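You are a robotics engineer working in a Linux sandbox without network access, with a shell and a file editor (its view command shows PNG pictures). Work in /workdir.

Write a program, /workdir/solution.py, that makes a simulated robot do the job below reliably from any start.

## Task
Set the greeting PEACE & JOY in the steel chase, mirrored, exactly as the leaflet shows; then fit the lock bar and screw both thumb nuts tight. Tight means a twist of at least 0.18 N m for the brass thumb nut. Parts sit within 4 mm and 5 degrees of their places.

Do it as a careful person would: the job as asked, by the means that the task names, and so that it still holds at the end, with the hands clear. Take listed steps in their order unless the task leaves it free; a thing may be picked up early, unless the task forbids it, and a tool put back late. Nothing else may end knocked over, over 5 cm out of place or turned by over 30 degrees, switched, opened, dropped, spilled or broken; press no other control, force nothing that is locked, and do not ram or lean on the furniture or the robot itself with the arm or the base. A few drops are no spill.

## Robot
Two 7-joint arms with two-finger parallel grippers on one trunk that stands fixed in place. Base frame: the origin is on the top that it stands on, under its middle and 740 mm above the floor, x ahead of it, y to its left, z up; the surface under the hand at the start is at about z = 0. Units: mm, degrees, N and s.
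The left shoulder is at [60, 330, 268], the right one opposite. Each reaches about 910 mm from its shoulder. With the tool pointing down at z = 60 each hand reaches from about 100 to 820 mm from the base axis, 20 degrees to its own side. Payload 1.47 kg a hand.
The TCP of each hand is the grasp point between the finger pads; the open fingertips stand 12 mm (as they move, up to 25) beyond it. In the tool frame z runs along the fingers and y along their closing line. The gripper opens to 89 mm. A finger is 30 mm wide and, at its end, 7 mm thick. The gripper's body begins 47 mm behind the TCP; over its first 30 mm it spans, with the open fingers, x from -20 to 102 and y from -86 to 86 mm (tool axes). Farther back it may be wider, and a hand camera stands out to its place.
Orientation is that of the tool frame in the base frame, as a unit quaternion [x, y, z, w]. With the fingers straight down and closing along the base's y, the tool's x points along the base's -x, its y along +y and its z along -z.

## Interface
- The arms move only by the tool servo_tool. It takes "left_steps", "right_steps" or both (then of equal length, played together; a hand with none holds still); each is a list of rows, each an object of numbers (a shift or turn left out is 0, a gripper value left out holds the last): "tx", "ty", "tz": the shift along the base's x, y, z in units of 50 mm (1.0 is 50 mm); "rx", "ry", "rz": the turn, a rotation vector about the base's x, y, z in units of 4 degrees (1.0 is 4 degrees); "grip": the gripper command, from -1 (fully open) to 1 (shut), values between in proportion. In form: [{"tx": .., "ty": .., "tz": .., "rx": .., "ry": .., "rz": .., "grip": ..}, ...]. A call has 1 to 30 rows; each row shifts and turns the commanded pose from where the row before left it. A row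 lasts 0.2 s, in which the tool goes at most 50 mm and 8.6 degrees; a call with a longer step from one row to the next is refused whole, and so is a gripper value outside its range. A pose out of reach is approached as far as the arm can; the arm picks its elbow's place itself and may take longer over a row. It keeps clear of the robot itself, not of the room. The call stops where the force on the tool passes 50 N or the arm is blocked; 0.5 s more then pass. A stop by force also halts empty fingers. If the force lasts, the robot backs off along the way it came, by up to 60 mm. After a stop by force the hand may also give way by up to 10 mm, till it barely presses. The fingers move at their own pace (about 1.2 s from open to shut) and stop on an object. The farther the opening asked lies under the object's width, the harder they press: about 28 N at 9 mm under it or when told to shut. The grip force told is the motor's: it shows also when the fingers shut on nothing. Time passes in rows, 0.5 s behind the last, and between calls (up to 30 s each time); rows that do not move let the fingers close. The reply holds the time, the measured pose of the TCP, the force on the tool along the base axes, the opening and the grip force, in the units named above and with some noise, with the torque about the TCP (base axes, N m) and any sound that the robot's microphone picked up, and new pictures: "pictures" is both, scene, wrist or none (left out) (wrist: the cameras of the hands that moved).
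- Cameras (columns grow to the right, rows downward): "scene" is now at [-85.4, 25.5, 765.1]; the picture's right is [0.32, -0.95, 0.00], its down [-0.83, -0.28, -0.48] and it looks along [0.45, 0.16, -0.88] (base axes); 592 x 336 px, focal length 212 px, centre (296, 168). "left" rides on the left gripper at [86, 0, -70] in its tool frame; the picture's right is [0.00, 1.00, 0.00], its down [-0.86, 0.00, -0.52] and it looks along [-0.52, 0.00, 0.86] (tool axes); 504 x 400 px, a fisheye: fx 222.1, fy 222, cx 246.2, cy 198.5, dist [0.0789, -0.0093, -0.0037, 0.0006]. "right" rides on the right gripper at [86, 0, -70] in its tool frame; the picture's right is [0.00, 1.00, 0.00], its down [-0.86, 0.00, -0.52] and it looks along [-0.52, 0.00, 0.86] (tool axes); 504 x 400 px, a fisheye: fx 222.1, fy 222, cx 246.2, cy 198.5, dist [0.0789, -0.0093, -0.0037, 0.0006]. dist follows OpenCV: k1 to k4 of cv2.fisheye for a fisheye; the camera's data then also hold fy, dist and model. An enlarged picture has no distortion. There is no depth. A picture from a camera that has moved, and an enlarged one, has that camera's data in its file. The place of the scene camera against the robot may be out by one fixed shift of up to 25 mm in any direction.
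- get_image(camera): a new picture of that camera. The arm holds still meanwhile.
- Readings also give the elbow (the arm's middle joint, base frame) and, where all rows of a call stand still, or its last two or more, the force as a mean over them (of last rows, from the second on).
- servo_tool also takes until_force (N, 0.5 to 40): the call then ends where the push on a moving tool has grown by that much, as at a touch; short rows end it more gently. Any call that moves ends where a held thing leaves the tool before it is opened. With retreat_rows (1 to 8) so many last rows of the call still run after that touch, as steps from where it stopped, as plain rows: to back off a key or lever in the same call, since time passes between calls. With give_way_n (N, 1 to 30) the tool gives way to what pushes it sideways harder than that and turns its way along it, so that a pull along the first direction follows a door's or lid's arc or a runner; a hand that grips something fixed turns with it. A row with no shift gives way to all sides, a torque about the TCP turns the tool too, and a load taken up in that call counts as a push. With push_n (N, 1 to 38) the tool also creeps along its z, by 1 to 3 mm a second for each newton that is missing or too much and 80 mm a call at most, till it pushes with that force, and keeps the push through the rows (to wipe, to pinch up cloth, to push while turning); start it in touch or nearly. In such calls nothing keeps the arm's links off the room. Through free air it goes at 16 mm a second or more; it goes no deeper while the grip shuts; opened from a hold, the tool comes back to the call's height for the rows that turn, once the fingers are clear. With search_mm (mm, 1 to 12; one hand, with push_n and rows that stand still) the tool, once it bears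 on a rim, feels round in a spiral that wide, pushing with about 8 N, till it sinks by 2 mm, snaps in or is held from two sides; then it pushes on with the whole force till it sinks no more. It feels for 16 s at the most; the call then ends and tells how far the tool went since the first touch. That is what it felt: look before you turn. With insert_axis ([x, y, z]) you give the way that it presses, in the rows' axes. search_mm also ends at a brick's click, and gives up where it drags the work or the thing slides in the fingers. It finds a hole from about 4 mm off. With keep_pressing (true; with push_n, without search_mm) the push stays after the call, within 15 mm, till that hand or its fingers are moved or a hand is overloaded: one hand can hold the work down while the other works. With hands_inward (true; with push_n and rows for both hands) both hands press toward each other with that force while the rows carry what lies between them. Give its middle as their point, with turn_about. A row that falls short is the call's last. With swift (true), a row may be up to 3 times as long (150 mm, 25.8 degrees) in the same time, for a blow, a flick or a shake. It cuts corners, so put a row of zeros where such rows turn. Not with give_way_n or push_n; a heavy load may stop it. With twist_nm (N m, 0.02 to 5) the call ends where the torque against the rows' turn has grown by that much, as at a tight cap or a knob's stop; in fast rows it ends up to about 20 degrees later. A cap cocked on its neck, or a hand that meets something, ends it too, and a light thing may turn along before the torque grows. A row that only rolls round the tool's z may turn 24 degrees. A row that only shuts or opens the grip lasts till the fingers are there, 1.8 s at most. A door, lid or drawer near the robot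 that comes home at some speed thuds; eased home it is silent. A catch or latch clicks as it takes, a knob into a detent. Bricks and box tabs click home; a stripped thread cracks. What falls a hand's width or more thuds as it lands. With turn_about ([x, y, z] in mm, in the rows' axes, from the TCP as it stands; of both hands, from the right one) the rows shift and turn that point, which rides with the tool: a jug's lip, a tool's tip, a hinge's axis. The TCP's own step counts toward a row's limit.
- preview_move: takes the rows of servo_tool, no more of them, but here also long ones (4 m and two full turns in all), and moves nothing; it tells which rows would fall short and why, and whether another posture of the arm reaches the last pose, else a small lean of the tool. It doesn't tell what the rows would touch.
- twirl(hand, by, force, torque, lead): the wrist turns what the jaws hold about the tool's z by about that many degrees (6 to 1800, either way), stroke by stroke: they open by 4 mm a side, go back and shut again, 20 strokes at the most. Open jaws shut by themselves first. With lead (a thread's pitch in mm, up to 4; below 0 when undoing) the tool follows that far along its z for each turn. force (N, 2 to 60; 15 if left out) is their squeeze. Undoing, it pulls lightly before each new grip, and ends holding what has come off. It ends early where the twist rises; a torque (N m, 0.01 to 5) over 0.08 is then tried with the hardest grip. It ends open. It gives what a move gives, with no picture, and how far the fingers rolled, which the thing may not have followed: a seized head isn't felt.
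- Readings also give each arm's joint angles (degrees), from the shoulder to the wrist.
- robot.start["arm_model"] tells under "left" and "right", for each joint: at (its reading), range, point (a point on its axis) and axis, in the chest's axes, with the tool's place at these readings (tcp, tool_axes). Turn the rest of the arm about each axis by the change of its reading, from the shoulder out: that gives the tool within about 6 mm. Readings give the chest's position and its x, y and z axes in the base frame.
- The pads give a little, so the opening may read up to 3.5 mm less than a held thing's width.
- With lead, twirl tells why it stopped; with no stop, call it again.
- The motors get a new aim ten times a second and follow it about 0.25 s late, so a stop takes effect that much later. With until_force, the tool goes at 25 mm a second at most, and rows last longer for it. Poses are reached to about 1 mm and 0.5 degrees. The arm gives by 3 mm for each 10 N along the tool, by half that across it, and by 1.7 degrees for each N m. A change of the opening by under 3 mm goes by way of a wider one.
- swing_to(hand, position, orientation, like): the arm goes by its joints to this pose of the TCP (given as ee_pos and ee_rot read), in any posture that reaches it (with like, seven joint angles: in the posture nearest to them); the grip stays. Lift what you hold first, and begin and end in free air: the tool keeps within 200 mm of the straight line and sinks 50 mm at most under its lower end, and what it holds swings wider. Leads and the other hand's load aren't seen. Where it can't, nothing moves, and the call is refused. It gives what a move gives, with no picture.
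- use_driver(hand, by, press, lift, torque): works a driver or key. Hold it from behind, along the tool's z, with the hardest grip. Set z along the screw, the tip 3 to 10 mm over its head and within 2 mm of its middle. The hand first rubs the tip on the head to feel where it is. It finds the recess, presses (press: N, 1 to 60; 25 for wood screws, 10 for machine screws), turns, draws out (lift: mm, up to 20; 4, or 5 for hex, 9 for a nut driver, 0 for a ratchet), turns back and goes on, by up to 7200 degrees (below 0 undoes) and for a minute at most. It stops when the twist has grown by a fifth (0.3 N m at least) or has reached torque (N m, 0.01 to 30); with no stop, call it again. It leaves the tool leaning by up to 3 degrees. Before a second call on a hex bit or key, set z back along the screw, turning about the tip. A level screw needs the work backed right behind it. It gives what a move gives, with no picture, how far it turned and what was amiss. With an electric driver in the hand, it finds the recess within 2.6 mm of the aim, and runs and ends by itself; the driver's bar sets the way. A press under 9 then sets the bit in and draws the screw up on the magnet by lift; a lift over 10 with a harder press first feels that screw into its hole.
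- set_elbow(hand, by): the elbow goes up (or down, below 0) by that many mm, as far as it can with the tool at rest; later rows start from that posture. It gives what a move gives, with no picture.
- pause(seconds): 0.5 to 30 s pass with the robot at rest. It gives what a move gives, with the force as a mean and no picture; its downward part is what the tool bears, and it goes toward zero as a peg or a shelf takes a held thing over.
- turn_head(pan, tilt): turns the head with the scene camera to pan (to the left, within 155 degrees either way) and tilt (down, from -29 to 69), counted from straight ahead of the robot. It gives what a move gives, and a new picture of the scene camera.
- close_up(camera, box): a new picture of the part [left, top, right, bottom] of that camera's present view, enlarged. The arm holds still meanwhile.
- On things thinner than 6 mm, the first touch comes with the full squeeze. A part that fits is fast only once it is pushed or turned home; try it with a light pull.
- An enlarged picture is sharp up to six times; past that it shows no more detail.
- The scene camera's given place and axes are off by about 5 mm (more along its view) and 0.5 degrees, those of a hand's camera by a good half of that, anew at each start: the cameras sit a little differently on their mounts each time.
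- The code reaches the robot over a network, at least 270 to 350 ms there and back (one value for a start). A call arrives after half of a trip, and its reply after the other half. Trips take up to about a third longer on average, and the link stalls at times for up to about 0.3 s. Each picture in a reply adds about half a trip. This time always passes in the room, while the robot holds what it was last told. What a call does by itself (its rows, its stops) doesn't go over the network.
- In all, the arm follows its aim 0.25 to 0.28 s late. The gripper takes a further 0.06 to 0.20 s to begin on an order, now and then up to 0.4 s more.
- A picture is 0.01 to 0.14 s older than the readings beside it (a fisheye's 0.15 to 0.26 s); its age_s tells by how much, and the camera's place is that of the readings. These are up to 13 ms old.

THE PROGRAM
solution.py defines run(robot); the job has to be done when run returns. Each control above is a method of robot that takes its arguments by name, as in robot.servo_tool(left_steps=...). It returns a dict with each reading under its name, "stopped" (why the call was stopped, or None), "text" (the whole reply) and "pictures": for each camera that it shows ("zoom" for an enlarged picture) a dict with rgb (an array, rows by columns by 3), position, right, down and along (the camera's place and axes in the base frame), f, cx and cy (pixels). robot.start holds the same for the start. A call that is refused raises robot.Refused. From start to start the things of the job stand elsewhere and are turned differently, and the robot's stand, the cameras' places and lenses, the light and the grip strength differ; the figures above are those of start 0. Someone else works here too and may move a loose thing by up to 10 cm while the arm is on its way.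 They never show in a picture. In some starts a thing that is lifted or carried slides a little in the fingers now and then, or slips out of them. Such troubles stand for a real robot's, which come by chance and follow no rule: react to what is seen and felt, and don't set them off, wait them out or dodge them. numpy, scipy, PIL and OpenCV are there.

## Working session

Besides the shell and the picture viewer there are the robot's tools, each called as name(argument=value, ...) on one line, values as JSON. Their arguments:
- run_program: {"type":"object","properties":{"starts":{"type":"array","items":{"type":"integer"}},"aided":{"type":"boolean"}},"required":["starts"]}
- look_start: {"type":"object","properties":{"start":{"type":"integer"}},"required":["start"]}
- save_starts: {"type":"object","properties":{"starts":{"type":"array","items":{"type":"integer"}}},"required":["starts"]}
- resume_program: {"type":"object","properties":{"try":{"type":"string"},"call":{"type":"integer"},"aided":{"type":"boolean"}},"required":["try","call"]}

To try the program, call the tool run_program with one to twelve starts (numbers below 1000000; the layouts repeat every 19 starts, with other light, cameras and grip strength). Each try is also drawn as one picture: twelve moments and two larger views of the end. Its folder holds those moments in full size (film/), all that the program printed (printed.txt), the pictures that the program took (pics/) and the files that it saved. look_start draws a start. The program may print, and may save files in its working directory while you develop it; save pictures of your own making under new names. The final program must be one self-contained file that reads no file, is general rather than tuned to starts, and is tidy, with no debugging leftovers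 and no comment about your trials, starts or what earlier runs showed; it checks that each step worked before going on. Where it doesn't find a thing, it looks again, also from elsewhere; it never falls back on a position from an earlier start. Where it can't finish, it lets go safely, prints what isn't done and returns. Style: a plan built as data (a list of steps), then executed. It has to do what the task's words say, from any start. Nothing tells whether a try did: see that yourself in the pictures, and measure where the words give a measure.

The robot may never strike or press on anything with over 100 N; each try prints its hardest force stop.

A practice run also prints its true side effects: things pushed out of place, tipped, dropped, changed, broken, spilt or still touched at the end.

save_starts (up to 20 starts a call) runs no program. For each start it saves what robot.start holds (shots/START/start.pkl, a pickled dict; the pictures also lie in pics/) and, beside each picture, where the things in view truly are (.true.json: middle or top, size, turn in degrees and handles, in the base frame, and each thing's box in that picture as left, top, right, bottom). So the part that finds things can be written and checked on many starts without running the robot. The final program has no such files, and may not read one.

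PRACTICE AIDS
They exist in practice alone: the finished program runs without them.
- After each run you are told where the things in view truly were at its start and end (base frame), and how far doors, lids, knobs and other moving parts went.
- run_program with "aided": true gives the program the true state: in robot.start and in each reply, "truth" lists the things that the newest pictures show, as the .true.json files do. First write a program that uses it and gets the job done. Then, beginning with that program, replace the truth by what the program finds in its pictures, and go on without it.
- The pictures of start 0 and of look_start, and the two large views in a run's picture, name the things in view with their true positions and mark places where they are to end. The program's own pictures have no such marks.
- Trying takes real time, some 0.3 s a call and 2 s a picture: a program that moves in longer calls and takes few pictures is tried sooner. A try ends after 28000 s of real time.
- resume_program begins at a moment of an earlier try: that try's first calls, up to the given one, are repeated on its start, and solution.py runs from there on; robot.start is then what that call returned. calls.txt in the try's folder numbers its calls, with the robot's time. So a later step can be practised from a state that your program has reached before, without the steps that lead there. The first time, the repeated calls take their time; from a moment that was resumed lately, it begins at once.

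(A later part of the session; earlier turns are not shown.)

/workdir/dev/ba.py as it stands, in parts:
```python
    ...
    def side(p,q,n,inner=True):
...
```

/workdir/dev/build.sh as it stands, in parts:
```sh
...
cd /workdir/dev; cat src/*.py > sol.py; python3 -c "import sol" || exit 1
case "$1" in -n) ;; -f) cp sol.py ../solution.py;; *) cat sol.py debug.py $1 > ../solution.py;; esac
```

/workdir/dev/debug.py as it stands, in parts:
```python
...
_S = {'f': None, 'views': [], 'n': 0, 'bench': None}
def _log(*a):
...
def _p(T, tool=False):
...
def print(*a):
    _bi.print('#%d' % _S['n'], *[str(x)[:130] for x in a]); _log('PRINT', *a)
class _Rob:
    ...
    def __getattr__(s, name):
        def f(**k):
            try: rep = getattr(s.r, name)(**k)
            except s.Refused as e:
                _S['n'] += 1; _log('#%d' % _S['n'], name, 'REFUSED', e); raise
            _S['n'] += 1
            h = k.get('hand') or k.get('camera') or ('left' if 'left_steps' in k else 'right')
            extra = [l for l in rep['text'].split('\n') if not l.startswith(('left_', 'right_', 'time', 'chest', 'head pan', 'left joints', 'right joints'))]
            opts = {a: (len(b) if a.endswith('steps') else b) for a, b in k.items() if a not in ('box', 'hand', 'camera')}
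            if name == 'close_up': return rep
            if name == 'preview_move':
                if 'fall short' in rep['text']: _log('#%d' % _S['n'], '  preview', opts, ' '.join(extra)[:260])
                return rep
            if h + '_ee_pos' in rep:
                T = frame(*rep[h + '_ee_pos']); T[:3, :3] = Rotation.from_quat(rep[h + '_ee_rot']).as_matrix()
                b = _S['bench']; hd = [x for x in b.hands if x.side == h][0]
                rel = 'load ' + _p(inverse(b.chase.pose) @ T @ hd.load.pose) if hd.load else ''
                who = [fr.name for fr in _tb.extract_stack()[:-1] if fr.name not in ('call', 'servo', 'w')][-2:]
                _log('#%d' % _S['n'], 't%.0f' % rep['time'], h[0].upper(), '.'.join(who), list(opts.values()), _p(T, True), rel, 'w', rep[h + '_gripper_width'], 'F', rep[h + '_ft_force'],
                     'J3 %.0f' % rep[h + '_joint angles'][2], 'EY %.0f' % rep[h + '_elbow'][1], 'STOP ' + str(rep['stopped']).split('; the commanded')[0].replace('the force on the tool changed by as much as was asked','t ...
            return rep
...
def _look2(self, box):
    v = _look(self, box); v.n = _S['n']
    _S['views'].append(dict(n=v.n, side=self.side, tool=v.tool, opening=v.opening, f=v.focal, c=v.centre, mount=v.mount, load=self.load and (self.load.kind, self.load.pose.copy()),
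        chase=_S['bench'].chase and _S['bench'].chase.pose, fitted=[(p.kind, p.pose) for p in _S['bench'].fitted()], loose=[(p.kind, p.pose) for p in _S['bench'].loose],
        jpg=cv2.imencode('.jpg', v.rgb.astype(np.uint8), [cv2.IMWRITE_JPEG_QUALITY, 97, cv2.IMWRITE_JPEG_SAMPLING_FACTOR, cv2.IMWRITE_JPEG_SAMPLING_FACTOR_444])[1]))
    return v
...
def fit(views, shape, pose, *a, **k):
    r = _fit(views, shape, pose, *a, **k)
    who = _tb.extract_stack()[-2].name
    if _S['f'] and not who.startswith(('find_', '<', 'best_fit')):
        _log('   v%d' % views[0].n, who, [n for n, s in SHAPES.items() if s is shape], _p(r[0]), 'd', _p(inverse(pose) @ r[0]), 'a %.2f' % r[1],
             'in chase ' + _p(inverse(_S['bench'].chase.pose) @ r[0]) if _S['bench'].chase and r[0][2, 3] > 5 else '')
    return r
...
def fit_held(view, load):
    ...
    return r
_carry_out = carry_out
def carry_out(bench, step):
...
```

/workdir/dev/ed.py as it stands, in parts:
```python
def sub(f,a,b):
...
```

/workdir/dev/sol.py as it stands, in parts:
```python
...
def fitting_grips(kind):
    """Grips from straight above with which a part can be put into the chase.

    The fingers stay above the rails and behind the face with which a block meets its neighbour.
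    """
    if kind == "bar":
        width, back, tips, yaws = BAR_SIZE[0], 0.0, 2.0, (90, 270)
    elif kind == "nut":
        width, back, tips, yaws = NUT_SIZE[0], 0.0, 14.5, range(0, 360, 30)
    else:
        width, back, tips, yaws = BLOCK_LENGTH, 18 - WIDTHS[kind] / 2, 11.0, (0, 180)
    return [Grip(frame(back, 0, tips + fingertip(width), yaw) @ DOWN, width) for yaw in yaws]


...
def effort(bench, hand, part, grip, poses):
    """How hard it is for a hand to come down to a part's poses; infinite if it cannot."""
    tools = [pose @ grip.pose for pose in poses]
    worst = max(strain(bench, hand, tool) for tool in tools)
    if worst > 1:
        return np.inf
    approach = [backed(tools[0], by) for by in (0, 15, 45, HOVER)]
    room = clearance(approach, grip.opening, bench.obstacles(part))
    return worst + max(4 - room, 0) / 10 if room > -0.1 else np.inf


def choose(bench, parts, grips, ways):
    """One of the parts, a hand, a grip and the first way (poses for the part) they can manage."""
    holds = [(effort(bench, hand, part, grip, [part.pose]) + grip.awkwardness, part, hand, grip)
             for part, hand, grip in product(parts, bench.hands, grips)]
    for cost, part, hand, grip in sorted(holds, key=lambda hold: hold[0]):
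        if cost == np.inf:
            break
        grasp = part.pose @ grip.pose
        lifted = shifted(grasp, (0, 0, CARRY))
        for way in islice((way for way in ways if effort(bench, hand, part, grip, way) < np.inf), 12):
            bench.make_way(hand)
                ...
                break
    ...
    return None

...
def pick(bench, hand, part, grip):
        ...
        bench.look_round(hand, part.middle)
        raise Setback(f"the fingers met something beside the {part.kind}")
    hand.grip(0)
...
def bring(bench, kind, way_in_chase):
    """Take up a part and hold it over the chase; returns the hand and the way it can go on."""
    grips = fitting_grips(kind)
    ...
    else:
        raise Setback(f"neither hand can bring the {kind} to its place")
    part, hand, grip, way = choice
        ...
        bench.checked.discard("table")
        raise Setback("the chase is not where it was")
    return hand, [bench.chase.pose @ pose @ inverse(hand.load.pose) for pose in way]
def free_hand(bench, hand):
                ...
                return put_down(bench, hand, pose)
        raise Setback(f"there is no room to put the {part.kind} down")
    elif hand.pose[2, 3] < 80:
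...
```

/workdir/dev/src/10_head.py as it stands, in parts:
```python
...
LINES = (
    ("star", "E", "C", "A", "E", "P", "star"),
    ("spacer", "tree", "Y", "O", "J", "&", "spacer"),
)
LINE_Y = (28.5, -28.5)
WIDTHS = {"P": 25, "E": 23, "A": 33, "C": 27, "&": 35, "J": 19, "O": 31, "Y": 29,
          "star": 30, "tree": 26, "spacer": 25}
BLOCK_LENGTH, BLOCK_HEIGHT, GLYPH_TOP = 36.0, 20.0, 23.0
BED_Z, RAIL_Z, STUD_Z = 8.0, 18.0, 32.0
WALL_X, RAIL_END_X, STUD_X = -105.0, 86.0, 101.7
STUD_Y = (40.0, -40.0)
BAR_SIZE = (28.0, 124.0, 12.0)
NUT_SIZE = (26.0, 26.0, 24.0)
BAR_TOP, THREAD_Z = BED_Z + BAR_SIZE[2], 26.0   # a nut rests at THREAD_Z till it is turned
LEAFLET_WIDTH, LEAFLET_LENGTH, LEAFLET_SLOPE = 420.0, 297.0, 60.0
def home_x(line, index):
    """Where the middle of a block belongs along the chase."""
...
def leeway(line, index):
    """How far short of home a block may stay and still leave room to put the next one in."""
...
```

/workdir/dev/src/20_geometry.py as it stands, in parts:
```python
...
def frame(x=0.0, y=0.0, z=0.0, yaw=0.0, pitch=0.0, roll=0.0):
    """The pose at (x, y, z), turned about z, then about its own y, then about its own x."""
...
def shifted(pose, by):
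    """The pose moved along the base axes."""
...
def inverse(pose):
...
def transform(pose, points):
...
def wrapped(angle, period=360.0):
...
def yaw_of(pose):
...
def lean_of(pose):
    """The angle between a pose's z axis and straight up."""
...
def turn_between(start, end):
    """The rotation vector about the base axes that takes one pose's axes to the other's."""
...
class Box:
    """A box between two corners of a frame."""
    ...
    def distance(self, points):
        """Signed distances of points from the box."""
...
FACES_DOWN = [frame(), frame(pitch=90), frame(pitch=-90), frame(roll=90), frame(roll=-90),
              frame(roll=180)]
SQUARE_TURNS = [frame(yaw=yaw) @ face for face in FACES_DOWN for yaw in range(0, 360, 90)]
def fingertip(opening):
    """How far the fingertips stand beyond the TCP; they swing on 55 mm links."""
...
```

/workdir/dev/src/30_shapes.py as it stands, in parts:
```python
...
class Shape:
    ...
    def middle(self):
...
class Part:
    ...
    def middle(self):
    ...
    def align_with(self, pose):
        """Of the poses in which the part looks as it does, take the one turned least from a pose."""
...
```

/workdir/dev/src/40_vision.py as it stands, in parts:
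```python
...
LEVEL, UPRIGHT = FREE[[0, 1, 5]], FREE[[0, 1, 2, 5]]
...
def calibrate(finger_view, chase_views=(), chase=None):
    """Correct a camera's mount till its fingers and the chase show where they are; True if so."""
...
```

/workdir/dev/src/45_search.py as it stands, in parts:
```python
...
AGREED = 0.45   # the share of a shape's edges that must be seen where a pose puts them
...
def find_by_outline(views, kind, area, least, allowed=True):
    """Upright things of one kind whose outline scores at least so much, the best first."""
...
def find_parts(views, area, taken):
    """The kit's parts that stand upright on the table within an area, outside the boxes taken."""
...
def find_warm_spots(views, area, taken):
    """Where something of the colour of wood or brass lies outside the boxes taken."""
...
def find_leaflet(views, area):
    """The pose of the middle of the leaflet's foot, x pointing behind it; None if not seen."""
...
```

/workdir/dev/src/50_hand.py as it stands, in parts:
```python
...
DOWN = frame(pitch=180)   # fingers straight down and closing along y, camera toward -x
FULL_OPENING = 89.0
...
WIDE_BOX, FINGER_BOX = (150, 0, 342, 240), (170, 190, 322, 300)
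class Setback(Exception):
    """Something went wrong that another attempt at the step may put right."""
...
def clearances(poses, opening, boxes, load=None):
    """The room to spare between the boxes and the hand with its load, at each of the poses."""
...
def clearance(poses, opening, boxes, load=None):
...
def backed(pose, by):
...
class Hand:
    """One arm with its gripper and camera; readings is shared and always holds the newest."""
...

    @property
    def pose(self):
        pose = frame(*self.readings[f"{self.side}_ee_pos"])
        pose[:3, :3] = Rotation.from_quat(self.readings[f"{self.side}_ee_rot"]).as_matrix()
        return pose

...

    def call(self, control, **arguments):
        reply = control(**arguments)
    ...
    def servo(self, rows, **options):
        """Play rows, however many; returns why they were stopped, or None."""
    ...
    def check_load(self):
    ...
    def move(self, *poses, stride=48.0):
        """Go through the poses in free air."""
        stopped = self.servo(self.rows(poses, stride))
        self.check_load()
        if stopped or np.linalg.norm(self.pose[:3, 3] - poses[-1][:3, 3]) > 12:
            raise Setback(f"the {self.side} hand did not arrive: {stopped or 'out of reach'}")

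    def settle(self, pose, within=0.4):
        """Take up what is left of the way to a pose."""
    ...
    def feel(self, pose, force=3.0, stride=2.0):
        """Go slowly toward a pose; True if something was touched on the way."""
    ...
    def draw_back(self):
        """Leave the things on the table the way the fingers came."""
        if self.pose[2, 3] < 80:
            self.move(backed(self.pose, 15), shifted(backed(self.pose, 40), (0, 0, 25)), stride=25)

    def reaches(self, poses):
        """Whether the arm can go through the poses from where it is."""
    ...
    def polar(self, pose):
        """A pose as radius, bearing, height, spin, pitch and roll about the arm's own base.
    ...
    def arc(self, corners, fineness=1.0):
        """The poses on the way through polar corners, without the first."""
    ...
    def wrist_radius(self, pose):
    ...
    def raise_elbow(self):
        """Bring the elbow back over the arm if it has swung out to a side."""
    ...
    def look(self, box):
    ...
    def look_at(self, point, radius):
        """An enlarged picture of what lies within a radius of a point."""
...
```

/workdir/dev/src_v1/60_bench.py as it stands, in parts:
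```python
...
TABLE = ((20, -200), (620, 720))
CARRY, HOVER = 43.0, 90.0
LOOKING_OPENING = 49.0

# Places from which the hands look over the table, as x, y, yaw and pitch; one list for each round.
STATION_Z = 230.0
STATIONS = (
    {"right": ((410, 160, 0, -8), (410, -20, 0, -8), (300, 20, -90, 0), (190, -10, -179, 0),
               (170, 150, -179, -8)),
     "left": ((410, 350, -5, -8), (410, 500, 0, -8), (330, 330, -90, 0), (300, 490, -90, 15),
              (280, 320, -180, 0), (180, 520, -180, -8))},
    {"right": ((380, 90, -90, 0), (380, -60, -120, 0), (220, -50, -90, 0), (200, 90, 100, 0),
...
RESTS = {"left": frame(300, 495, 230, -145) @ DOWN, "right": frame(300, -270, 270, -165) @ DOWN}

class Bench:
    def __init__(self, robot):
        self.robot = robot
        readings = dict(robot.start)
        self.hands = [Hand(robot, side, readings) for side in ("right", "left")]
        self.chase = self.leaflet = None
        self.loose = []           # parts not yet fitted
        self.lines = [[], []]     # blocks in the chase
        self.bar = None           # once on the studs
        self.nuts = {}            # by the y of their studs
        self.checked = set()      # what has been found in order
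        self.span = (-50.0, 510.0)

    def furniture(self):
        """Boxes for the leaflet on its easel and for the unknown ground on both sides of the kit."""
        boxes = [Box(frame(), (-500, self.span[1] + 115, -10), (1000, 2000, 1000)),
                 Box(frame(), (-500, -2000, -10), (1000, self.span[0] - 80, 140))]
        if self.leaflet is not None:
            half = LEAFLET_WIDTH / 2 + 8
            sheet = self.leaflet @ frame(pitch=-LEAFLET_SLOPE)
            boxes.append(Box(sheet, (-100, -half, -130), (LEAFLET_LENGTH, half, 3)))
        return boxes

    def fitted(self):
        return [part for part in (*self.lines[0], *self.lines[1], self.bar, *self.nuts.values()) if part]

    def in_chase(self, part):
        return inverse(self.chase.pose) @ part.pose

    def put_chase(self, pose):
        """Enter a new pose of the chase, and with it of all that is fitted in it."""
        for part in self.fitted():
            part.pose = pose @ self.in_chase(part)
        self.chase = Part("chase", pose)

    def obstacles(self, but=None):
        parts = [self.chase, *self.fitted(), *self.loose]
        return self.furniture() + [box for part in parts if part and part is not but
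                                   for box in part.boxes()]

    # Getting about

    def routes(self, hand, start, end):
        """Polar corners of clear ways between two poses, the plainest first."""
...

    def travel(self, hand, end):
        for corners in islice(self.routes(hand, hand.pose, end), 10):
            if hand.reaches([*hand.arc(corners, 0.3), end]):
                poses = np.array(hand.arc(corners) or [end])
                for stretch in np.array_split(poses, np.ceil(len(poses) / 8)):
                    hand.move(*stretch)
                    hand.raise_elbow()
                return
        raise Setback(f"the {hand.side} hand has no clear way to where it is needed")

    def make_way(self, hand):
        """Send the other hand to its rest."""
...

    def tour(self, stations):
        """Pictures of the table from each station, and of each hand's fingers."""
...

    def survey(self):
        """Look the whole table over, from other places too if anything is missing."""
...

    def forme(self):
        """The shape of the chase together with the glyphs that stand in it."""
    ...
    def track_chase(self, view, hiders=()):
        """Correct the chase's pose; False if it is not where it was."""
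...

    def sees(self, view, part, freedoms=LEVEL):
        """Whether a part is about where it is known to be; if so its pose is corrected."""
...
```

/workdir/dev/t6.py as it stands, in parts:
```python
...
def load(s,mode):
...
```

```bash
cd /workdir/dev && python3 - <<'E'
s=open('src/60_bench.py').read()
head=s[:s.index('class Bench:')]
head=head.replace('''LOOKING_OPENING = 49.0
''','''LOOKING_OPENING = 49.0
TABLE_TOP = Box(frame(), (-2000, -2000, -500), (2000, 2000, 0))
''')
body='''class Bench:
    def __init__(self, robot):
        self.robot = robot
        readings = dict(robot.start)
        self.hands = [Hand(robot, side, readings) for side in ("right", "left")]
        self.chase = self.leaflet = None
        self.loose = []           # parts not yet fitted
        self.lost = []            # parts as they were last known, before they fell or were moved
        self.lines = [[], []]     # blocks in the chase
        self.bar = None           # once on the studs
        self.nuts = {}            # by the y of their studs
        self.checked = set()      # what has been found in order
        self.span = (-50.0, 510.0)

    # What lies where

    def furniture(self):
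        """Boxes for the unknown ground on both sides of the kit and for the leaflet on its easel."""
        boxes = [Box(frame(), (-500, self.span[1] + 115, -10), (1000, 2000, 1000)),
                 Box(frame(), (-500, -2000, -10), (1000, self.span[0] - 80, 140))]
        if self.leaflet is not None:
            half = LEAFLET_WIDTH / 2 + 8
            sheet = self.leaflet @ frame(pitch=-LEAFLET_SLOPE)
            boxes.append(Box(sheet, (-100, -half, -130), (LEAFLET_LENGTH, half, 3)))
        return boxes

    def places(self):
        """The fitted parts, each with its final place in the chase."""
        places = {block: frame(home_x(line, index), LINE_Y[line], BED_Z)
                  for line, blocks in enumerate(self.lines) for index, block in enumerate(blocks)}
        if self.bar:
            places[self.bar] = frame(STUD_X, 0, BED_Z)
        return places | {nut: frame(STUD_X, y, BAR_TOP) for y, nut in self.nuts.items()}

    def fitted(self):
        return list(self.places())

    def missing(self):
        kit = Counter([*LINES[0], *LINES[1], "bar", "nut", "nut"])
        return list((kit - Counter(part.kind for part in self.loose + self.fitted())).elements())

    def obstacles(self, but=None):
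        parts = [self.chase, *self.fitted(), *self.loose]
        return self.furniture() + [box for part in parts if part and part is not but
                                   for box in part.boxes()]

    def in_chase(self, part):
        return inverse(self.chase.pose) @ part.pose

    def put_chase(self, pose):
        """Enter a new pose of the chase, and with it of all that is fitted in it."""
        for part in self.fitted():
            part.pose = pose @ self.in_chase(part)
        self.chase = Part("chase", pose)

    def sits(self, part, place):
        """Whether a part is well within the tolerance of a place in the chase."""
        error = inverse(place) @ self.in_chase(part)
        turn = wrapped(yaw_of(error), part.shape.period) if part.shape.period else 0
        return np.linalg.norm(error[:3, 3]) < 2.5 and abs(turn) < 3.5 and lean_of(error) < 5

    def enter(self, part):
        """Record a part that has been seen: as fitted if it sits where it is due, else as loose."""
        x, y, z = self.in_chase(part)[:3, 3]
        line = int(y < 0)
        blocks, index = self.lines[line], len(self.lines[line])
        if LINES[line][index:index + 1] == (part.kind,):
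            short = np.clip(x - home_x(line, index), 0, leeway(line, index))
            if self.sits(part, frame(home_x(line, index) + short, LINE_Y[line], BED_Z)):
                for earlier, block in enumerate(blocks):
                    pushed = min(self.in_chase(block)[0, 3], home_x(line, earlier) + short)
                    block.pose = self.chase.pose @ frame(pushed, LINE_Y[line], BED_Z)
                blocks.append(part)
        elif part.kind == "bar" and self.sits(part, frame(STUD_X, 0, BED_Z)):
            self.bar = part
        elif part.kind == "nut" and self.bar:
            if self.sits(part, frame(STUD_X, STUD_Y[line], np.clip(z, BAR_TOP, THREAD_Z))):
                self.nuts[STUD_Y[line]] = part
        if part not in self.fitted():
            self.loose.append(part)
            self.span = min(self.span[0], part.middle[1]), max(self.span[1], part.middle[1])

    def lose(self, part):
        """Record that a part is not where it was; in a line, nor are those behind it trusted."""
        gone = [part]
        for blocks in self.lines:
            if part in blocks:
                gone, blocks[:] = blocks[blocks.index(part):], blocks[:blocks.index(part)]
        self.loose = [other for other in self.loose if other is not part]
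        self.bar = None if self.bar is part else self.bar
        self.checked -= {y for y, nut in self.nuts.items() if nut is part}
        self.nuts = {y: nut for y, nut in self.nuts.items() if nut is not part}
        self.lost += gone

    # Getting about

    def strain(self, hand, pose):
        """How near a pose is to the limits of an arm's reach; above 1 it is out of reach."""
        radius = hand.wrist_radius(pose)
        other = min(np.linalg.norm(pose[:2, 3] - arm.base) for arm in self.hands if arm is not hand)
        return max(205 / radius, radius / 690, 160 / other, abs(hand.polar(pose)[3]) / 168)

'''
body+=s[s.index('    def routes('):s.index('    def make_way(')]
body+='''    def is_resting(self, hand):
        return np.linalg.norm(hand.pose[:3, 3] - RESTS[hand.side][:3, 3]) < 15

    def make_way(self, hand=None):
        """Send all hands but this one to their rests."""
        for other in self.hands:
            if other is not hand and not self.is_resting(other):
                other.draw_back()
                self.travel(other, RESTS[other.side])

    def viewpoints(self, point, height):
        """Bring a hand to where its camera looks down on a point, each time from another side."""
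        boxes, used = self.obstacles(), []
        options = [(hand, frame(*point[:2], height + back, yaw) @ frame(-back) @ DOWN, back)
                   for hand, yaw, back in product(self.hands, range(0, 360, 20), (0, 50, 100))]
        options = [(hand, pose, back) for hand, pose, back in options
                   if self.strain(hand, pose) < 0.93 and clearance([pose], LOOKING_OPENING, boxes) > 0]

        def trouble(option):
            hand, pose, back = option
            return 3 * back + abs(hand.polar(pose) - hand.polar(hand.pose))[3] + 350 * self.is_resting(hand)

        while options:
            options.sort(key=trouble)
            hand, pose, _ = options.pop(0)
            if all(np.linalg.norm(turn_between(pose, other)) > 75 for other in used):
                self.make_way(hand)
                hand.draw_back()
                hand.grip(LOOKING_OPENING)
                if self.way_to(hand, pose):
                    self.travel(hand, pose)
                    used.append(pose)
                    yield hand

    # Finding things

'''
body+=s[s.index('    def tour('):s.index('    def survey(')]
body+='''    def survey(self, stations):
        """Look the whole table over and enter the chase and the parts that stand on the table."""
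        table, fingers = self.tour(stations)
        views = sum(table.values(), [])
        chase = next(find_by_outline(views, "chase", TABLE, 0.5), None)
        if chase is None:
            return views
        for hand, view in fingers.items():
            calibrate(view, table[hand], chase.pose)
        self.put_chase(fit(views, chase.shape, chase.pose)[0])
        self.checked.add("chase")
        leaflet = find_leaflet(views, ((380, -250), (640, 700)))
        self.leaflet = self.leaflet if leaflet is None else leaflet
        for part in list(self.loose):
            if not self.sees(views, part):
                self.lose(part)
        for part in find_parts(views, TABLE, self.obstacles()[2:]):
            self.recognise(part)
        return views

    def recognise(self, part):
        """Enter a part that has turned up; of its like poses it takes the one that it had."""
        known = [lost for lost in self.lost if lost.kind == part.kind]
        if known:
            self.lost.remove(known[0])
        beside_chase = self.chase.pose @ frame(yaw=90 if part.kind == "bar" else 0)
        part.align_with(known[0].pose if known else beside_chase)
        self.enter(part)

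    def seek(self, kind, point):
        """Look for a part round a point, however it may lie."""
        hand = next(self.viewpoints(point, STATION_Z), None)
        area = point[:2] - 170, point[:2] + 170
        standing = find_parts([hand.look(WIDE_BOX)], area, self.obstacles()[2:]) if hand else []
        part = next((part for part in standing if part.kind == kind), None)
        point = part.middle if part else point
        views = [hand.look_at(point, 115) for hand in islice(self.viewpoints(point, 135), 3)]
        if part and self.sees(views, part, least=0.7):
            return self.recognise(part)
        for other in self.loose:
            if np.linalg.norm(other.middle - point) < 80:
                self.sees(views, other)
        boxes = [box for box in self.obstacles()[2:] if box.distance(point) < 150]
        pose = find_fallen(views, kind, point, 22, boxes) if len(views) > 1 else None
        if pose is not None:
            self.recognise(Part(kind, pose))

'''
body+=s[s.index('    def forme('):s.index('    def sees(')]
body+='''    def sees(self, views, part, freedoms=LEVEL, least=AGREED):
        """Whether a part is about where it is known to be; if so its pose is corrected."""
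        pose, agreement = fit(views, part.shape, part.pose, freedoms, hiders=self.obstacles(part)[2:])
        if agreement > least:
            part.pose = pose
        return agreement > least
'''
open('src/60_bench.py','w').write(head+body)
from ed import sub
sub('60_bench.py','''    def travel(self, hand, end):
        for corners in islice(self.routes(hand, hand.pose, end), 10):
            if hand.reaches([*hand.arc(corners, 0.3), end]):
                poses = np.array(hand.arc(corners) or [end])
                for stretch in np.array_split(poses, np.ceil(len(poses) / 8)):
                    hand.move(*stretch)
                    hand.raise_elbow()
                return
        raise Setback(f"the {hand.side} hand has no clear way to where it is needed")
''','''    def go(self, hand, end):
        """Take a hand to a pose by a clear way within its reach; False if there is none."""
        for corners in islice(self.routes(hand, hand.pose, end), 10):
            if hand.reaches([*hand.arc(corners, 0.3), end]):
                poses = np.array(hand.arc(corners) or [end])
                for stretch in np.array_split(poses, np.ceil(len(poses) / 8)):
                    hand.move(*stretch)
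                    hand.raise_elbow()
                return True
        return False

    def travel(self, hand, end):
        if not self.go(hand, end):
            raise Setback(f"the {hand.side} hand has no clear way to where it is needed")
''')
sub('60_bench.py','''                if self.way_to(hand, pose):
                    self.travel(hand, pose)
''','''                if self.go(hand, pose):
''')
sub('50_hand.py','''        stopped = self.servo(self.rows(poses, stride))
        self.check_load()
        if stopped or''','''        stopped = self.servo(self.rows(poses, stride))
        self.check_load()
        if stopped and "left the tool" in stopped and not self.load:
            stopped = self.servo(self.rows(poses, stride))
        if stopped or''')
E
cat > src/70_handling.py <<'E'


# ---------------------------------------------------------------------------------------------
# Handling: choosing a hand and a grip, picking up and putting down
# ---------------------------------------------------------------------------------------------

STEEPEST_LEAN = 63.0


@dataclass(eq=False)
class Grip:
    pose: np.ndarray   # of the tool in the part's frame
    width: float
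    play: float = 9.0
    awkwardness: float = 0.0

    @property
    def opening(self):
        return self.width + self.play


def fitting_grips(kind):
    """Grips from straight above with which a part can be put into the chase.

    The fingers stay above the rails and behind the face with which a block meets its neighbour.
    """
    if kind == "bar":
        width, back, tips, yaws = BAR_SIZE[0], 0.0, 2.0, (90, 270)
    elif kind == "nut":
        width, back, tips, yaws = NUT_SIZE[0], 0.0, 14.5, range(0, 360, 30)
    else:
        width, back, tips, yaws = BLOCK_LENGTH, 18 - WIDTHS[kind] / 2, 11.0, (0, 180)
    return [Grip(frame(back, 0, tips + fingertip(width), yaw) @ DOWN, width) for yaw in yaws]


def fetching_grips(bench, part, stance):
    """For each lean of the hand, its best grip to take a part as it lies and stand it in a stance."""
    shape, grips = part.shape, []
    boxes = [TABLE_TOP, *(box for box in bench.obstacles(part) if box.distance(part.middle) < 140)]
    backs = (0, 4, -4, 8, -8) + ((12, -12, 16, -16) if shape.period else ())
    offsets = np.array(list(product(backs, [0], np.arange(6, -6.1, -1.5))))
    pinches = np.array([frame(*offset) for offset in offsets])
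    weakness = abs(offsets[:, 0]) / 15 + (offsets[:, 2] - 6) ** 2 / 100
    for square, pitch in product(SQUARE_TURNS, (0, 15, -15, 30, -30, 45)):
        turn, across = square @ frame(pitch=pitch), abs(square[:3, 1]).round()
        width = across @ shape.size
        leans = [lean_of(pose @ turn @ DOWN) for pose in (part.pose, stance)]
        if width > 60 or max(leans) > STEEPEST_LEAN:
            continue
        centre = np.where(across, shape.middle, shape.core)
        tools = frame(*centre) @ turn @ pinches @ frame(z=-fingertip(width))
        shut = np.minimum(clearances(stance @ tools, width, [TABLE_TOP]),
                          clearances(part.pose @ tools, width, boxes))
        for play in (9.0, 5.0) if shut.max() > 0.3 else ():
            room = np.min([shut, *(clearances(backed(part.pose @ tools, by), width + play, boxes)
                                   for by in (0, 15))], axis=0)
            costs = np.where(room > 0.3, weakness + np.maximum(2.5 - room, 0) / 2, np.inf)
            if costs.min() < np.inf:
                awkwardness = sum(leans) / 40 + costs.min() + (9 - play) / 4
                grips.append(Grip(tools[costs.argmin()], width, play, awkwardness))
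                break
    return grips


def effort(bench, hand, part, grip, poses):
    """How hard it is for a hand to come down to a part's poses; infinite if it cannot."""
    tools = [pose @ grip.pose for pose in poses]
    worst = max(bench.strain(hand, tool) for tool in tools)
    if worst > 1:
        return np.inf
    approach = [backed(tools[0], by) for by in (0, 15, 45, HOVER)]
    room = clearance(approach, grip.opening, bench.obstacles(part))
    return worst + max(4 - room, 0) / 10 if room > -0.1 else np.inf


def choose(bench, parts, grips, ways):
    """One of the parts, a hand, a grip and the first way (poses for the part) they can manage."""
    holds = [(effort(bench, hand, part, grip, [part.pose]) + grip.awkwardness, part, hand, grip)
             for part, hand, grip in product(parts, bench.hands, grips)]
    for cost, part, hand, grip in sorted(holds, key=lambda hold: hold[0]):
        if cost == np.inf:
            break
        grasp = part.pose @ grip.pose
        lifted = shifted(grasp, (0, 0, CARRY))
        for way in islice((way for way in ways if effort(bench, hand, part, grip, way) < np.inf), 12):
            bench.make_way(hand)
            there = next(bench.routes(hand, hand.pose, backed(grasp, HOVER)), None)
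            picking = there and [*hand.arc(there, 0.2), grasp, lifted]
            if not (picking and hand.reaches(picking)):
                break
            tools = [pose @ grip.pose for pose in way]
            onward = next(bench.routes(hand, lifted, shifted(tools[0], (0, 0, CARRY))), None)
            if onward and hand.reaches([*picking, *hand.arc(onward, 0.2), *tools]):
                return part, hand, grip, way
    return None


def confirm(bench, hand, part, freedoms=LEVEL):
    """Make sure that a part is where it is thought to be, and measure its pose."""
    if not bench.sees([hand.look_at(part.middle, 40 + max(part.shape.size) / 2)], part, freedoms):
        bench.lose(part)
        raise Setback(f"the {part.kind} is not where it should be")


def reach_for(bench, hand, part, grip):
    """Bring the open fingers round a part."""
    bench.travel(hand, backed(part.pose @ grip.pose, HOVER))
    hand.grip(grip.opening)
    confirm(bench, hand, part)
    grasp = part.pose @ grip.pose
    hand.move(backed(grasp, 26), stride=25)
    hand.settle(backed(grasp, 24), within=0.8)
    touched = hand.feel(grasp, stride=4)
    if touched and transform(inverse(grasp), hand.pose[:3, 3])[2] < -2:
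        bench.lose(part)
        raise Setback(f"the fingers met something beside the {part.kind}")
    confirm(bench, hand, part)


def pick(bench, hand, part, grip):
    reach_for(bench, hand, part, grip)
    hand.grip(0)
    if abs(hand.opening - grip.width + 1) > 3.5:
        hand.grip(max(grip.opening, hand.opening + 6))
        bench.lose(part)
        raise Setback(f"the {part.kind} is not squarely between the fingers")
    bench.loose.remove(part)
    hand.load, hand.load_width = Part(part.kind, inverse(hand.pose) @ part.pose), hand.opening
    lifted = shifted(hand.pose, (0, 0, CARRY))
    if not part.stands_on_table and hand.feel(shifted(hand.pose, (0, 0, 25)), force=10, stride=3):
        bench.lose(release(hand))
        raise Setback(f"the {part.kind} is caught on something")
    hand.move(lifted, stride=15)


def release(hand):
    """Let go of the load; returns the part as it was held."""
    part, hand.load = Part(hand.load.kind, hand.pose @ hand.load.pose), None
    hand.grip(hand.load_width + 9)
    return part


def leave(bench, hand, rest, freedoms=LEVEL):
    """Let go of the load at or over a resting pose, draw back, and record where it has stayed."""
    part = release(hand)
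    part.pose = shifted(rest, (*(part.pose - rest)[:2, 3], 0))
    hand.draw_back()
    confirm(bench, hand, part, freedoms)
    bench.enter(part)
    return part


def measure_load(hand, view):
    """Correct the pose of the load in the fingers; False if it is not seen there."""
    pose, agreement = fit_held(view, hand.load)
    if agreement > AGREED:
        hand.load.pose = pose
    return agreement > AGREED


def put_down(bench, hand, pose):
    """Stand the load on the table; False if there is no way to that pose."""
    if not bench.go(hand, shifted(pose, (0, 0, CARRY)) @ inverse(hand.load.pose)):
        return False
    measure_load(hand, hand.look_at(hand.pose[:3, 3], 75))
    if not hand.feel(shifted(pose, (0, 0, 5)) @ inverse(hand.load.pose), stride=5):
        hand.feel(shifted(pose, (0, 0, -1)) @ inverse(hand.load.pose), stride=1)
    leave(bench, hand, pose)
    return True


def stances(part):
    """The poses in which a part can rest on the table at the origin, upright first."""
    poses = [face @ frame(*-part.shape.middle) for face in FACES_DOWN]
    return [shifted(pose, (0, 0, -Part(part.kind, pose).corners()[:, 2].min())) for pose in poses]


def free_poses(bench, part, stance):
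    """Poses for a part in a stance on the table with room round it, the handiest first."""
    points = np.array(list(product(np.arange(140, 460, 15.0), np.arange(*bench.span, 15.0), [5.0])))
    room = np.min([box.distance(points) for box in bench.obstacles(part)], axis=0)
    room -= np.hypot(*part.shape.size[:2]) / 2
    order = np.argsort(np.linalg.norm(points - part.middle, axis=1) - 15 * np.minimum(room, 25))
    yaw, spots = turn_between(stance, part.pose)[2], []
    for point in points[order][room[order] > 8]:
        if all(np.linalg.norm(point - spot) > 35 for spot in spots):
            spots.append(point)
    return [frame(x, y, 0, yaw + turn) @ stance
            for x, y, _ in spots for turn in (0, 60, -60, 120, -120, 180)]


def move_aside(bench, part, stance, suits=None):
    """Stand a part in a free place that suits; False if neither hand can."""
    ways = [[pose] for pose in islice(filter(suits or np.any, free_poses(bench, part, stance)), 60)]
    choice = choose(bench, [part], fetching_grips(bench, part, stance), ways)
    if not choice:
        return False
    _, hand, grip, (pose,) = choice
    pick(bench, hand, part, grip)
    if not put_down(bench, hand, pose):
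        raise Setback(f"there is no clear way to put the {part.kind} down")
    return True


def bring(bench, kind, ways_in_chase):
    """Take up a part and hold it over the chase; returns the hand and the way it can go on."""
    grips = fitting_grips(kind)
    ways = [[bench.chase.pose @ pose for pose in way] for way in ways_in_chase]

    def suits(pose):
        return any(bench.strain(hand, pose @ grip.pose) < 0.9
                   and effort(bench, hand, parts[0], grip, [pose]) < 0.95
                   and effort(bench, hand, parts[0], grip, ways[-1]) < np.inf
                   for hand in bench.hands for grip in grips)

    for moves_left in (2, 1, 0):
        parts = [part for part in bench.loose if part.kind == kind]
        choice = choose(bench, parts, grips, ways)
        if choice:
            break
        if not (moves_left and any(move_aside(bench, part, frame(), suits) for part in parts)):
            raise Setback(f"neither hand can bring the {kind} to its place")
    part, hand, grip, way = choice
    way = [inverse(bench.chase.pose) @ pose for pose in way]
    pick(bench, hand, part, grip)
    above = bench.chase.pose @ shifted(way[0], (0, 0, CARRY - way[0][2, 3]))
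    bench.travel(hand, above @ grip.pose)
    view = hand.look_at(above[:3, 3], 85)
    if not measure_load(hand, view):
        raise Setback(f"the {kind} has shifted in the fingers")
    if not bench.track_chase(view, Part(kind, view.tool @ hand.load.pose).boxes()):
        bench.checked.discard("chase")
        raise Setback("the chase is not where it was")
    tools = [bench.chase.pose @ pose @ inverse(hand.load.pose) for pose in way]
    if lean_of(tools[0] @ DOWN) > 6 or clearance(tools[:1], grip.width, bench.obstacles()) < -1.5:
        raise Setback(f"the {kind} has slid too far in the fingers")
    return hand, tools


def empty_hand(bench, hand):
    """Put down what a hand still holds, or record that it has lost it."""
    if hand.opening < hand.load_width - 5:
        return bench.lose(release(hand))
    part = Part(hand.load.kind, hand.pose @ hand.load.pose)
    hand.move(shifted(hand.pose, (0, 0, max(CARRY - part.corners()[:, 2].min(), 0))), stride=10)
    grip = Grip(inverse(hand.load.pose), hand.opening)
    stance = max(stances(part), key=lambda pose: pose[2, :3] @ part.pose[2, :3])
    poses = (pose for pose in free_poses(bench, part, stance)
             if effort(bench, hand, part, grip, [pose]) < 0.95)
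    if not any(put_down(bench, hand, pose) for pose in islice(poses, 8)):
        raise Setback(f"there is no room to put the {part.kind} down")
E
cat > src/80_job.py <<'E'


# ---------------------------------------------------------------------------------------------
# The job
# ---------------------------------------------------------------------------------------------

NUT_TORQUE, THREAD_PITCH = 0.3, 1.0
SETBACKS_PER_STEP, MOST_ACTIONS = 6, 200


def empty_hands(bench):
    for hand in bench.hands:
        if hand.load:
            empty_hand(bench, hand)
        hand.draw_back()


def find_things(bench):
    """Look for lost parts where they were last; failing that, look the whole table over."""
    def all_found():
        return "chase" in bench.checked and not bench.missing()

    for part in list(bench.lost) if "chase" in bench.checked else ():
        if part.kind in bench.missing():
            bench.seek(part.kind, np.r_[part.middle[:2], 15])
    for stations in STATIONS:
        if not all_found():
            views = bench.survey(stations)
    if "chase" in bench.checked and bench.missing():
        for spot in find_warm_spots(views, TABLE, bench.obstacles()):
            for kind in set(bench.missing()):
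                bench.seek(kind, spot)
    if not all_found():
        raise Setback("not found: " + ", ".join(bench.missing() if "chase" in bench.checked else ["chase"]))
    bench.lost = []


def fallen_parts(bench):
    return [part for part in bench.loose if not part.stands_on_table]


def stand_up_fallen(bench):
    """Bring a fallen part onto the table upright, or failing that one turn nearer to upright."""
    for part in sorted(fallen_parts(bench), key=lambda part: -part.middle[2]):
        if any(move_aside(bench, part, stance) for stance in stances(part)):
            return
    raise Setback("neither hand can get at it")


def insert(hand, seat, rim):
    """Lower the load to a seat that lies rim below a narrow mouth, feeling for the mouth if need be."""
    def to_go():
        return hand.pose[2, 3] - seat[2, 3]

    def lower(force):
        hand.feel(shifted(hand.pose, (0, 0, -to_go())), force, stride=1.2)

    above = shifted(seat, (0, 0, rim + 3))
    hand.move(above, stride=10)
    hand.settle(above, within=0.35)
    if hand.feel(seat, stride=1.2) and to_go() > 1:
        lower(force=8)
    for width in (3, 5):
        if to_go() > 2.5:
            hand.servo([{}] * 3, push_n=6, search_mm=width)
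            hand.check_load()
            hand.move(shifted(hand.pose, (0, 0, 2)), stride=2)
            lower(force=3)
    if to_go() > 2.5:
        raise Setback(f"the {hand.load.kind} does not go in")


def leave_in_chase(bench, hand, height, freedoms=UPRIGHT):
    part = leave(bench, hand, bench.chase.pose @ frame(z=height), freedoms)
    if part in bench.loose:
        raise Setback(f"the {part.kind} does not sit in its place")


def set_block(bench, line, index):
    """Lower a block into its channel behind the others and slide them all toward the wall.

    Where the hand cannot reach that far it only makes room for the next block, which pushes on.
    """
    kind, blocks = LINES[line][index], bench.lines[line]
    home, spare = home_x(line, index), leeway(line, index)
    short = bench.in_chase(blocks[-1])[0, 3] - home_x(line, index - 1) if blocks else 0
    ways = [[frame(home + x, LINE_Y[line], BED_Z + 0.5) for x in (max(stop, short) + 3.5, stop)]
            for stop in np.linspace(0, spare, int(np.ceil(spare / 15)) + 1)]
    hand, (entry, stop) = bring(bench, kind, ways)
    insert(hand, entry, RAIL_Z - BED_Z - 0.5)
    along = bench.chase.pose[:3, 0]
    for force in (5, 6, 7):
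        to_go = (hand.pose[:3, 3] - stop[:3, 3]) @ along
        if to_go > 0.7 or force == 5:
            hand.feel(shifted(hand.pose, -(to_go + 0.7) * along), force, stride=2)
    leave_in_chase(bench, hand, BED_Z, LEVEL)


def fit_bar(bench):
    """Thread the bar on the studs as far as the fingers can follow it; it slides down the rest."""
    hand, (seat,) = bring(bench, "bar", [[frame(STUD_X, 0, STUD_Z - 5)]])
    insert(hand, seat, 5)
    leave_in_chase(bench, hand, BED_Z)


def start_nut(bench, stud_y):
    ways = [[frame(STUD_X, stud_y, THREAD_Z, yaw)] for yaw in range(0, 360, 90)]
    hand, (seat,) = bring(bench, "nut", ways)
    insert(hand, seat, STUD_Z - THREAD_Z)
    hand.servo([{}] * 3, push_n=5)
    leave_in_chase(bench, hand, THREAD_Z)


def tighten_nut(bench, stud_y):
    """Turn a nut down onto the bar till it takes the torque, centring on it anew for each bout."""
    nut = bench.nuts[stud_y]
    choice = choose(bench, [nut], fitting_grips("nut"), [[nut.pose]])
    if not choice:
        raise Setback("neither hand can get at the nut")
    _, hand, grip, _ = choice
    reach_for(bench, hand, nut, grip)
    for _ in range(6):
        height = max(nut.pose[2, 3], BAR_TOP + 2) + grip.pose[2, 3]
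        hand.settle(frame(*nut.pose[:2, 3], height, yaw_of(hand.pose @ DOWN)) @ DOWN, within=0.6)
        reply = hand.call(bench.robot.twirl, hand=hand.side, by=1800, torque=NUT_TORQUE, lead=THREAD_PITCH)
        confirm(bench, hand, nut, UPRIGHT)
        if "torque asked for" in (reply["stopped"] or "") and nut.pose[2, 3] < BAR_TOP + 1.2:
            hand.draw_back()
            return bench.checked.add(stud_y)
    raise Setback("the nut does not get tight on the bar")


def proof(bench, name):
    """Check that every fitted part sits in its place, from other sides too if there is doubt."""
    doubtful = bench.places()
    for hand in islice(bench.viewpoints(bench.chase.middle, STATION_Z - 20), 3):
        view = hand.look_at(bench.chase.middle, 150)
        if not bench.track_chase(view):
            bench.checked.discard("chase")
            raise Setback("the chase is not where it was")
        for part, place in list(doubtful.items()):
            part.pose = bench.chase.pose @ place
            if bench.sees([view], part) and bench.sits(part, place):
                del doubtful[part]
        if not doubtful:
            return bench.checked.add(name)
    for part in doubtful:
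        if part not in bench.lost:
            bench.lose(part)
    raise Setback("out of place: " + ", ".join(part.kind for part in doubtful))


@dataclass(frozen=True)
class Step:
    title: str
    action: Callable     # works on the step, or raises Setback
    is_done: Callable


def build_plan():
    """The steps in their order. The first three come due again whenever something goes wrong."""
    def checked(what):
        return lambda bench: what in bench.checked

    def block_step(line, index):
        return Step(f"set {LINES[line][index]} as block {index + 1} of line {line + 1}",
                    lambda bench: set_block(bench, line, index),
                    lambda bench: len(bench.lines[line]) > index)

    def nut_steps(name, y):
        return [Step(f"put the {name} thumb nut on its stud", lambda bench: start_nut(bench, y),
                     lambda bench: y in bench.nuts),
                Step(f"screw the {name} thumb nut tight", lambda bench: tighten_nut(bench, y), checked(y))]

    return [
        Step("have the hands empty and up", empty_hands,
             lambda bench: not any(hand.load or hand.is_low for hand in bench.hands)),
        Step("find the chase and all parts", find_things,
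             lambda bench: "chase" in bench.checked and not bench.missing()),
        Step("stand up what has fallen", stand_up_fallen, lambda bench: not fallen_parts(bench)),
        *(block_step(line, index) for line, kinds in enumerate(LINES) for index in range(len(kinds))),
        Step("check both lines", lambda bench: proof(bench, "lines"), checked("lines")),
        Step("fit the lock bar", fit_bar, lambda bench: bench.bar is not None),
        *nut_steps("upper", STUD_Y[0]),
        *nut_steps("lower", STUD_Y[1]),
        Step("check the locked forme", lambda bench: proof(bench, "forme"), checked("forme")),
        Step("take the hands clear", Bench.make_way, lambda bench: all(map(bench.is_resting, bench.hands))),
    ]


def carry_out(bench, step):
    """Work on a step; False after a setback."""
    try:
        step.action(bench)
        return True
    except (Setback, bench.robot.Refused) as setback:
        print(f"{step.title}: {setback}")
        return False


def let_go(bench):
    """Lower any load till it rests on something, open the fingers and take the hands clear."""
    for hand in bench.hands:
        if hand.load:
            hand.load = None
            hand.feel(shifted(hand.pose, (0, 0, -hand.pose[2, 3])), stride=4)
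            hand.grip(hand.opening + 9)
    bench.make_way()


def run(robot):
    bench, plan, setbacks = Bench(robot), build_plan(), Counter()
    for _ in range(MOST_ACTIONS):
        step = next((step for step in plan if not step.is_done(bench)), None)
        if step is None:
            print("Done: the greeting is set and locked.")
            return
        setbacks[step] += not carry_out(bench, step)
        if setbacks[step] >= SETBACKS_PER_STEP:
            break
    carry_out(bench, plan[0])
    carry_out(bench, Step("let go", let_go, None))
    print("Not done:", "; ".join(step.title for step in plan if not step.is_done(bench)))
E
python3 - <<'E'
from ed import sub
sub('50_hand.py','''        if self.pose[2, 3] < 80:
''','''        if self.is_low:
''')
sub('50_hand.py','''    def call(self''','''    @property
    def is_low(self):
        return self.pose[2, 3] < 85

    def call(self''')
sub('debug.py',"""            if name == 'close_up': return rep
""","""            if name == 'close_up':
                _S['truth'] = rep.get('truth'); return rep
""")
sub('debug.py',"_S['views'].append(dict(n=v.n,","_S['views'].append(dict(n=v.n, truth=_S.get('truth'),")
sub('debug.py',"_carry_out = carry_out","""_find_fallen = find_fallen
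def find_fallen(views, kind, point, spread, boxes):
    r = _find_fallen(views, kind, point, spread, boxes)
    _S['views'][-1]['fallen'] = dict(ns=[v.n for v in views], kind=kind, point=point, boxes=[(b.pose, b.low, b.high) for b in boxes], result=r)
    _log('   FALLEN', [v.n for v in views], kind, point, r is not None and (_p(r), 'lean %.0f' % lean_of(r), 'in chase', _p(inverse(_S['bench'].chase.pose) @ r)))
    return r
_carry_out = carry_out""")
sub('debug.py',"_bi.print('#%d' % _S['n'], *[str(x)[:130] for x in a]); _log('PRINT', *a)","""if not _S.get('quiet') or 'one:' in a[0]: _bi.print('#%d' % _S['n'], *[str(x)[:130] for x in a])
    _log('PRINT', *a)""")
sub('debug.py',"if _S['f'] and not who","if _S['f'] and views and not who")
E
cat > x2.py <<'E'

# inject drops while carrying
_S['quiet'] = True
_rng = np.random.default_rng()
_bring, _pick, _servo = bring, pick, Hand.servo
_D = dict(due=None, last=None)
def bring(bench, kind, ways):
    key = (kind, len(bench.fitted()))
    _D['arm'] = _D['last'] != key; _D['last'] = key
    try: return _bring(bench, kind, ways)
    finally: _D['arm'] = False; _D['due'] = None
def pick(bench, hand, part, grip):
    _pick(bench, hand, part, grip)
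    if _D.get('arm'): _D['due'] = True; _D['arm'] = False
def _servo2(self, rows, **k):
    if _D['due'] and self.load and not k and (len(rows) < 6 or _rng.random() < 0.75):
        _D['due'] = None
        cut = int(len(rows) * _rng.random() ** 0.6)
        g = float(1 - 2 * (self.load_width + 3) / FULL_OPENING)
        rows = [dict(r) for r in rows[:cut + 1]]
        rows[max(0, cut - _rng.integers(4))]['grip'] = g
        _servo(self, rows + [{}, {}])
        _log('INJECTED DROP', self.load.kind)
        self.readings[f"{self.side}_gripper_width"] = 0.0
        return 'the held thing left the tool'
    return _servo(self, rows, **k)
Hand.servo = _servo2
E
./build.sh x2.py
```

```text
(no output)
```

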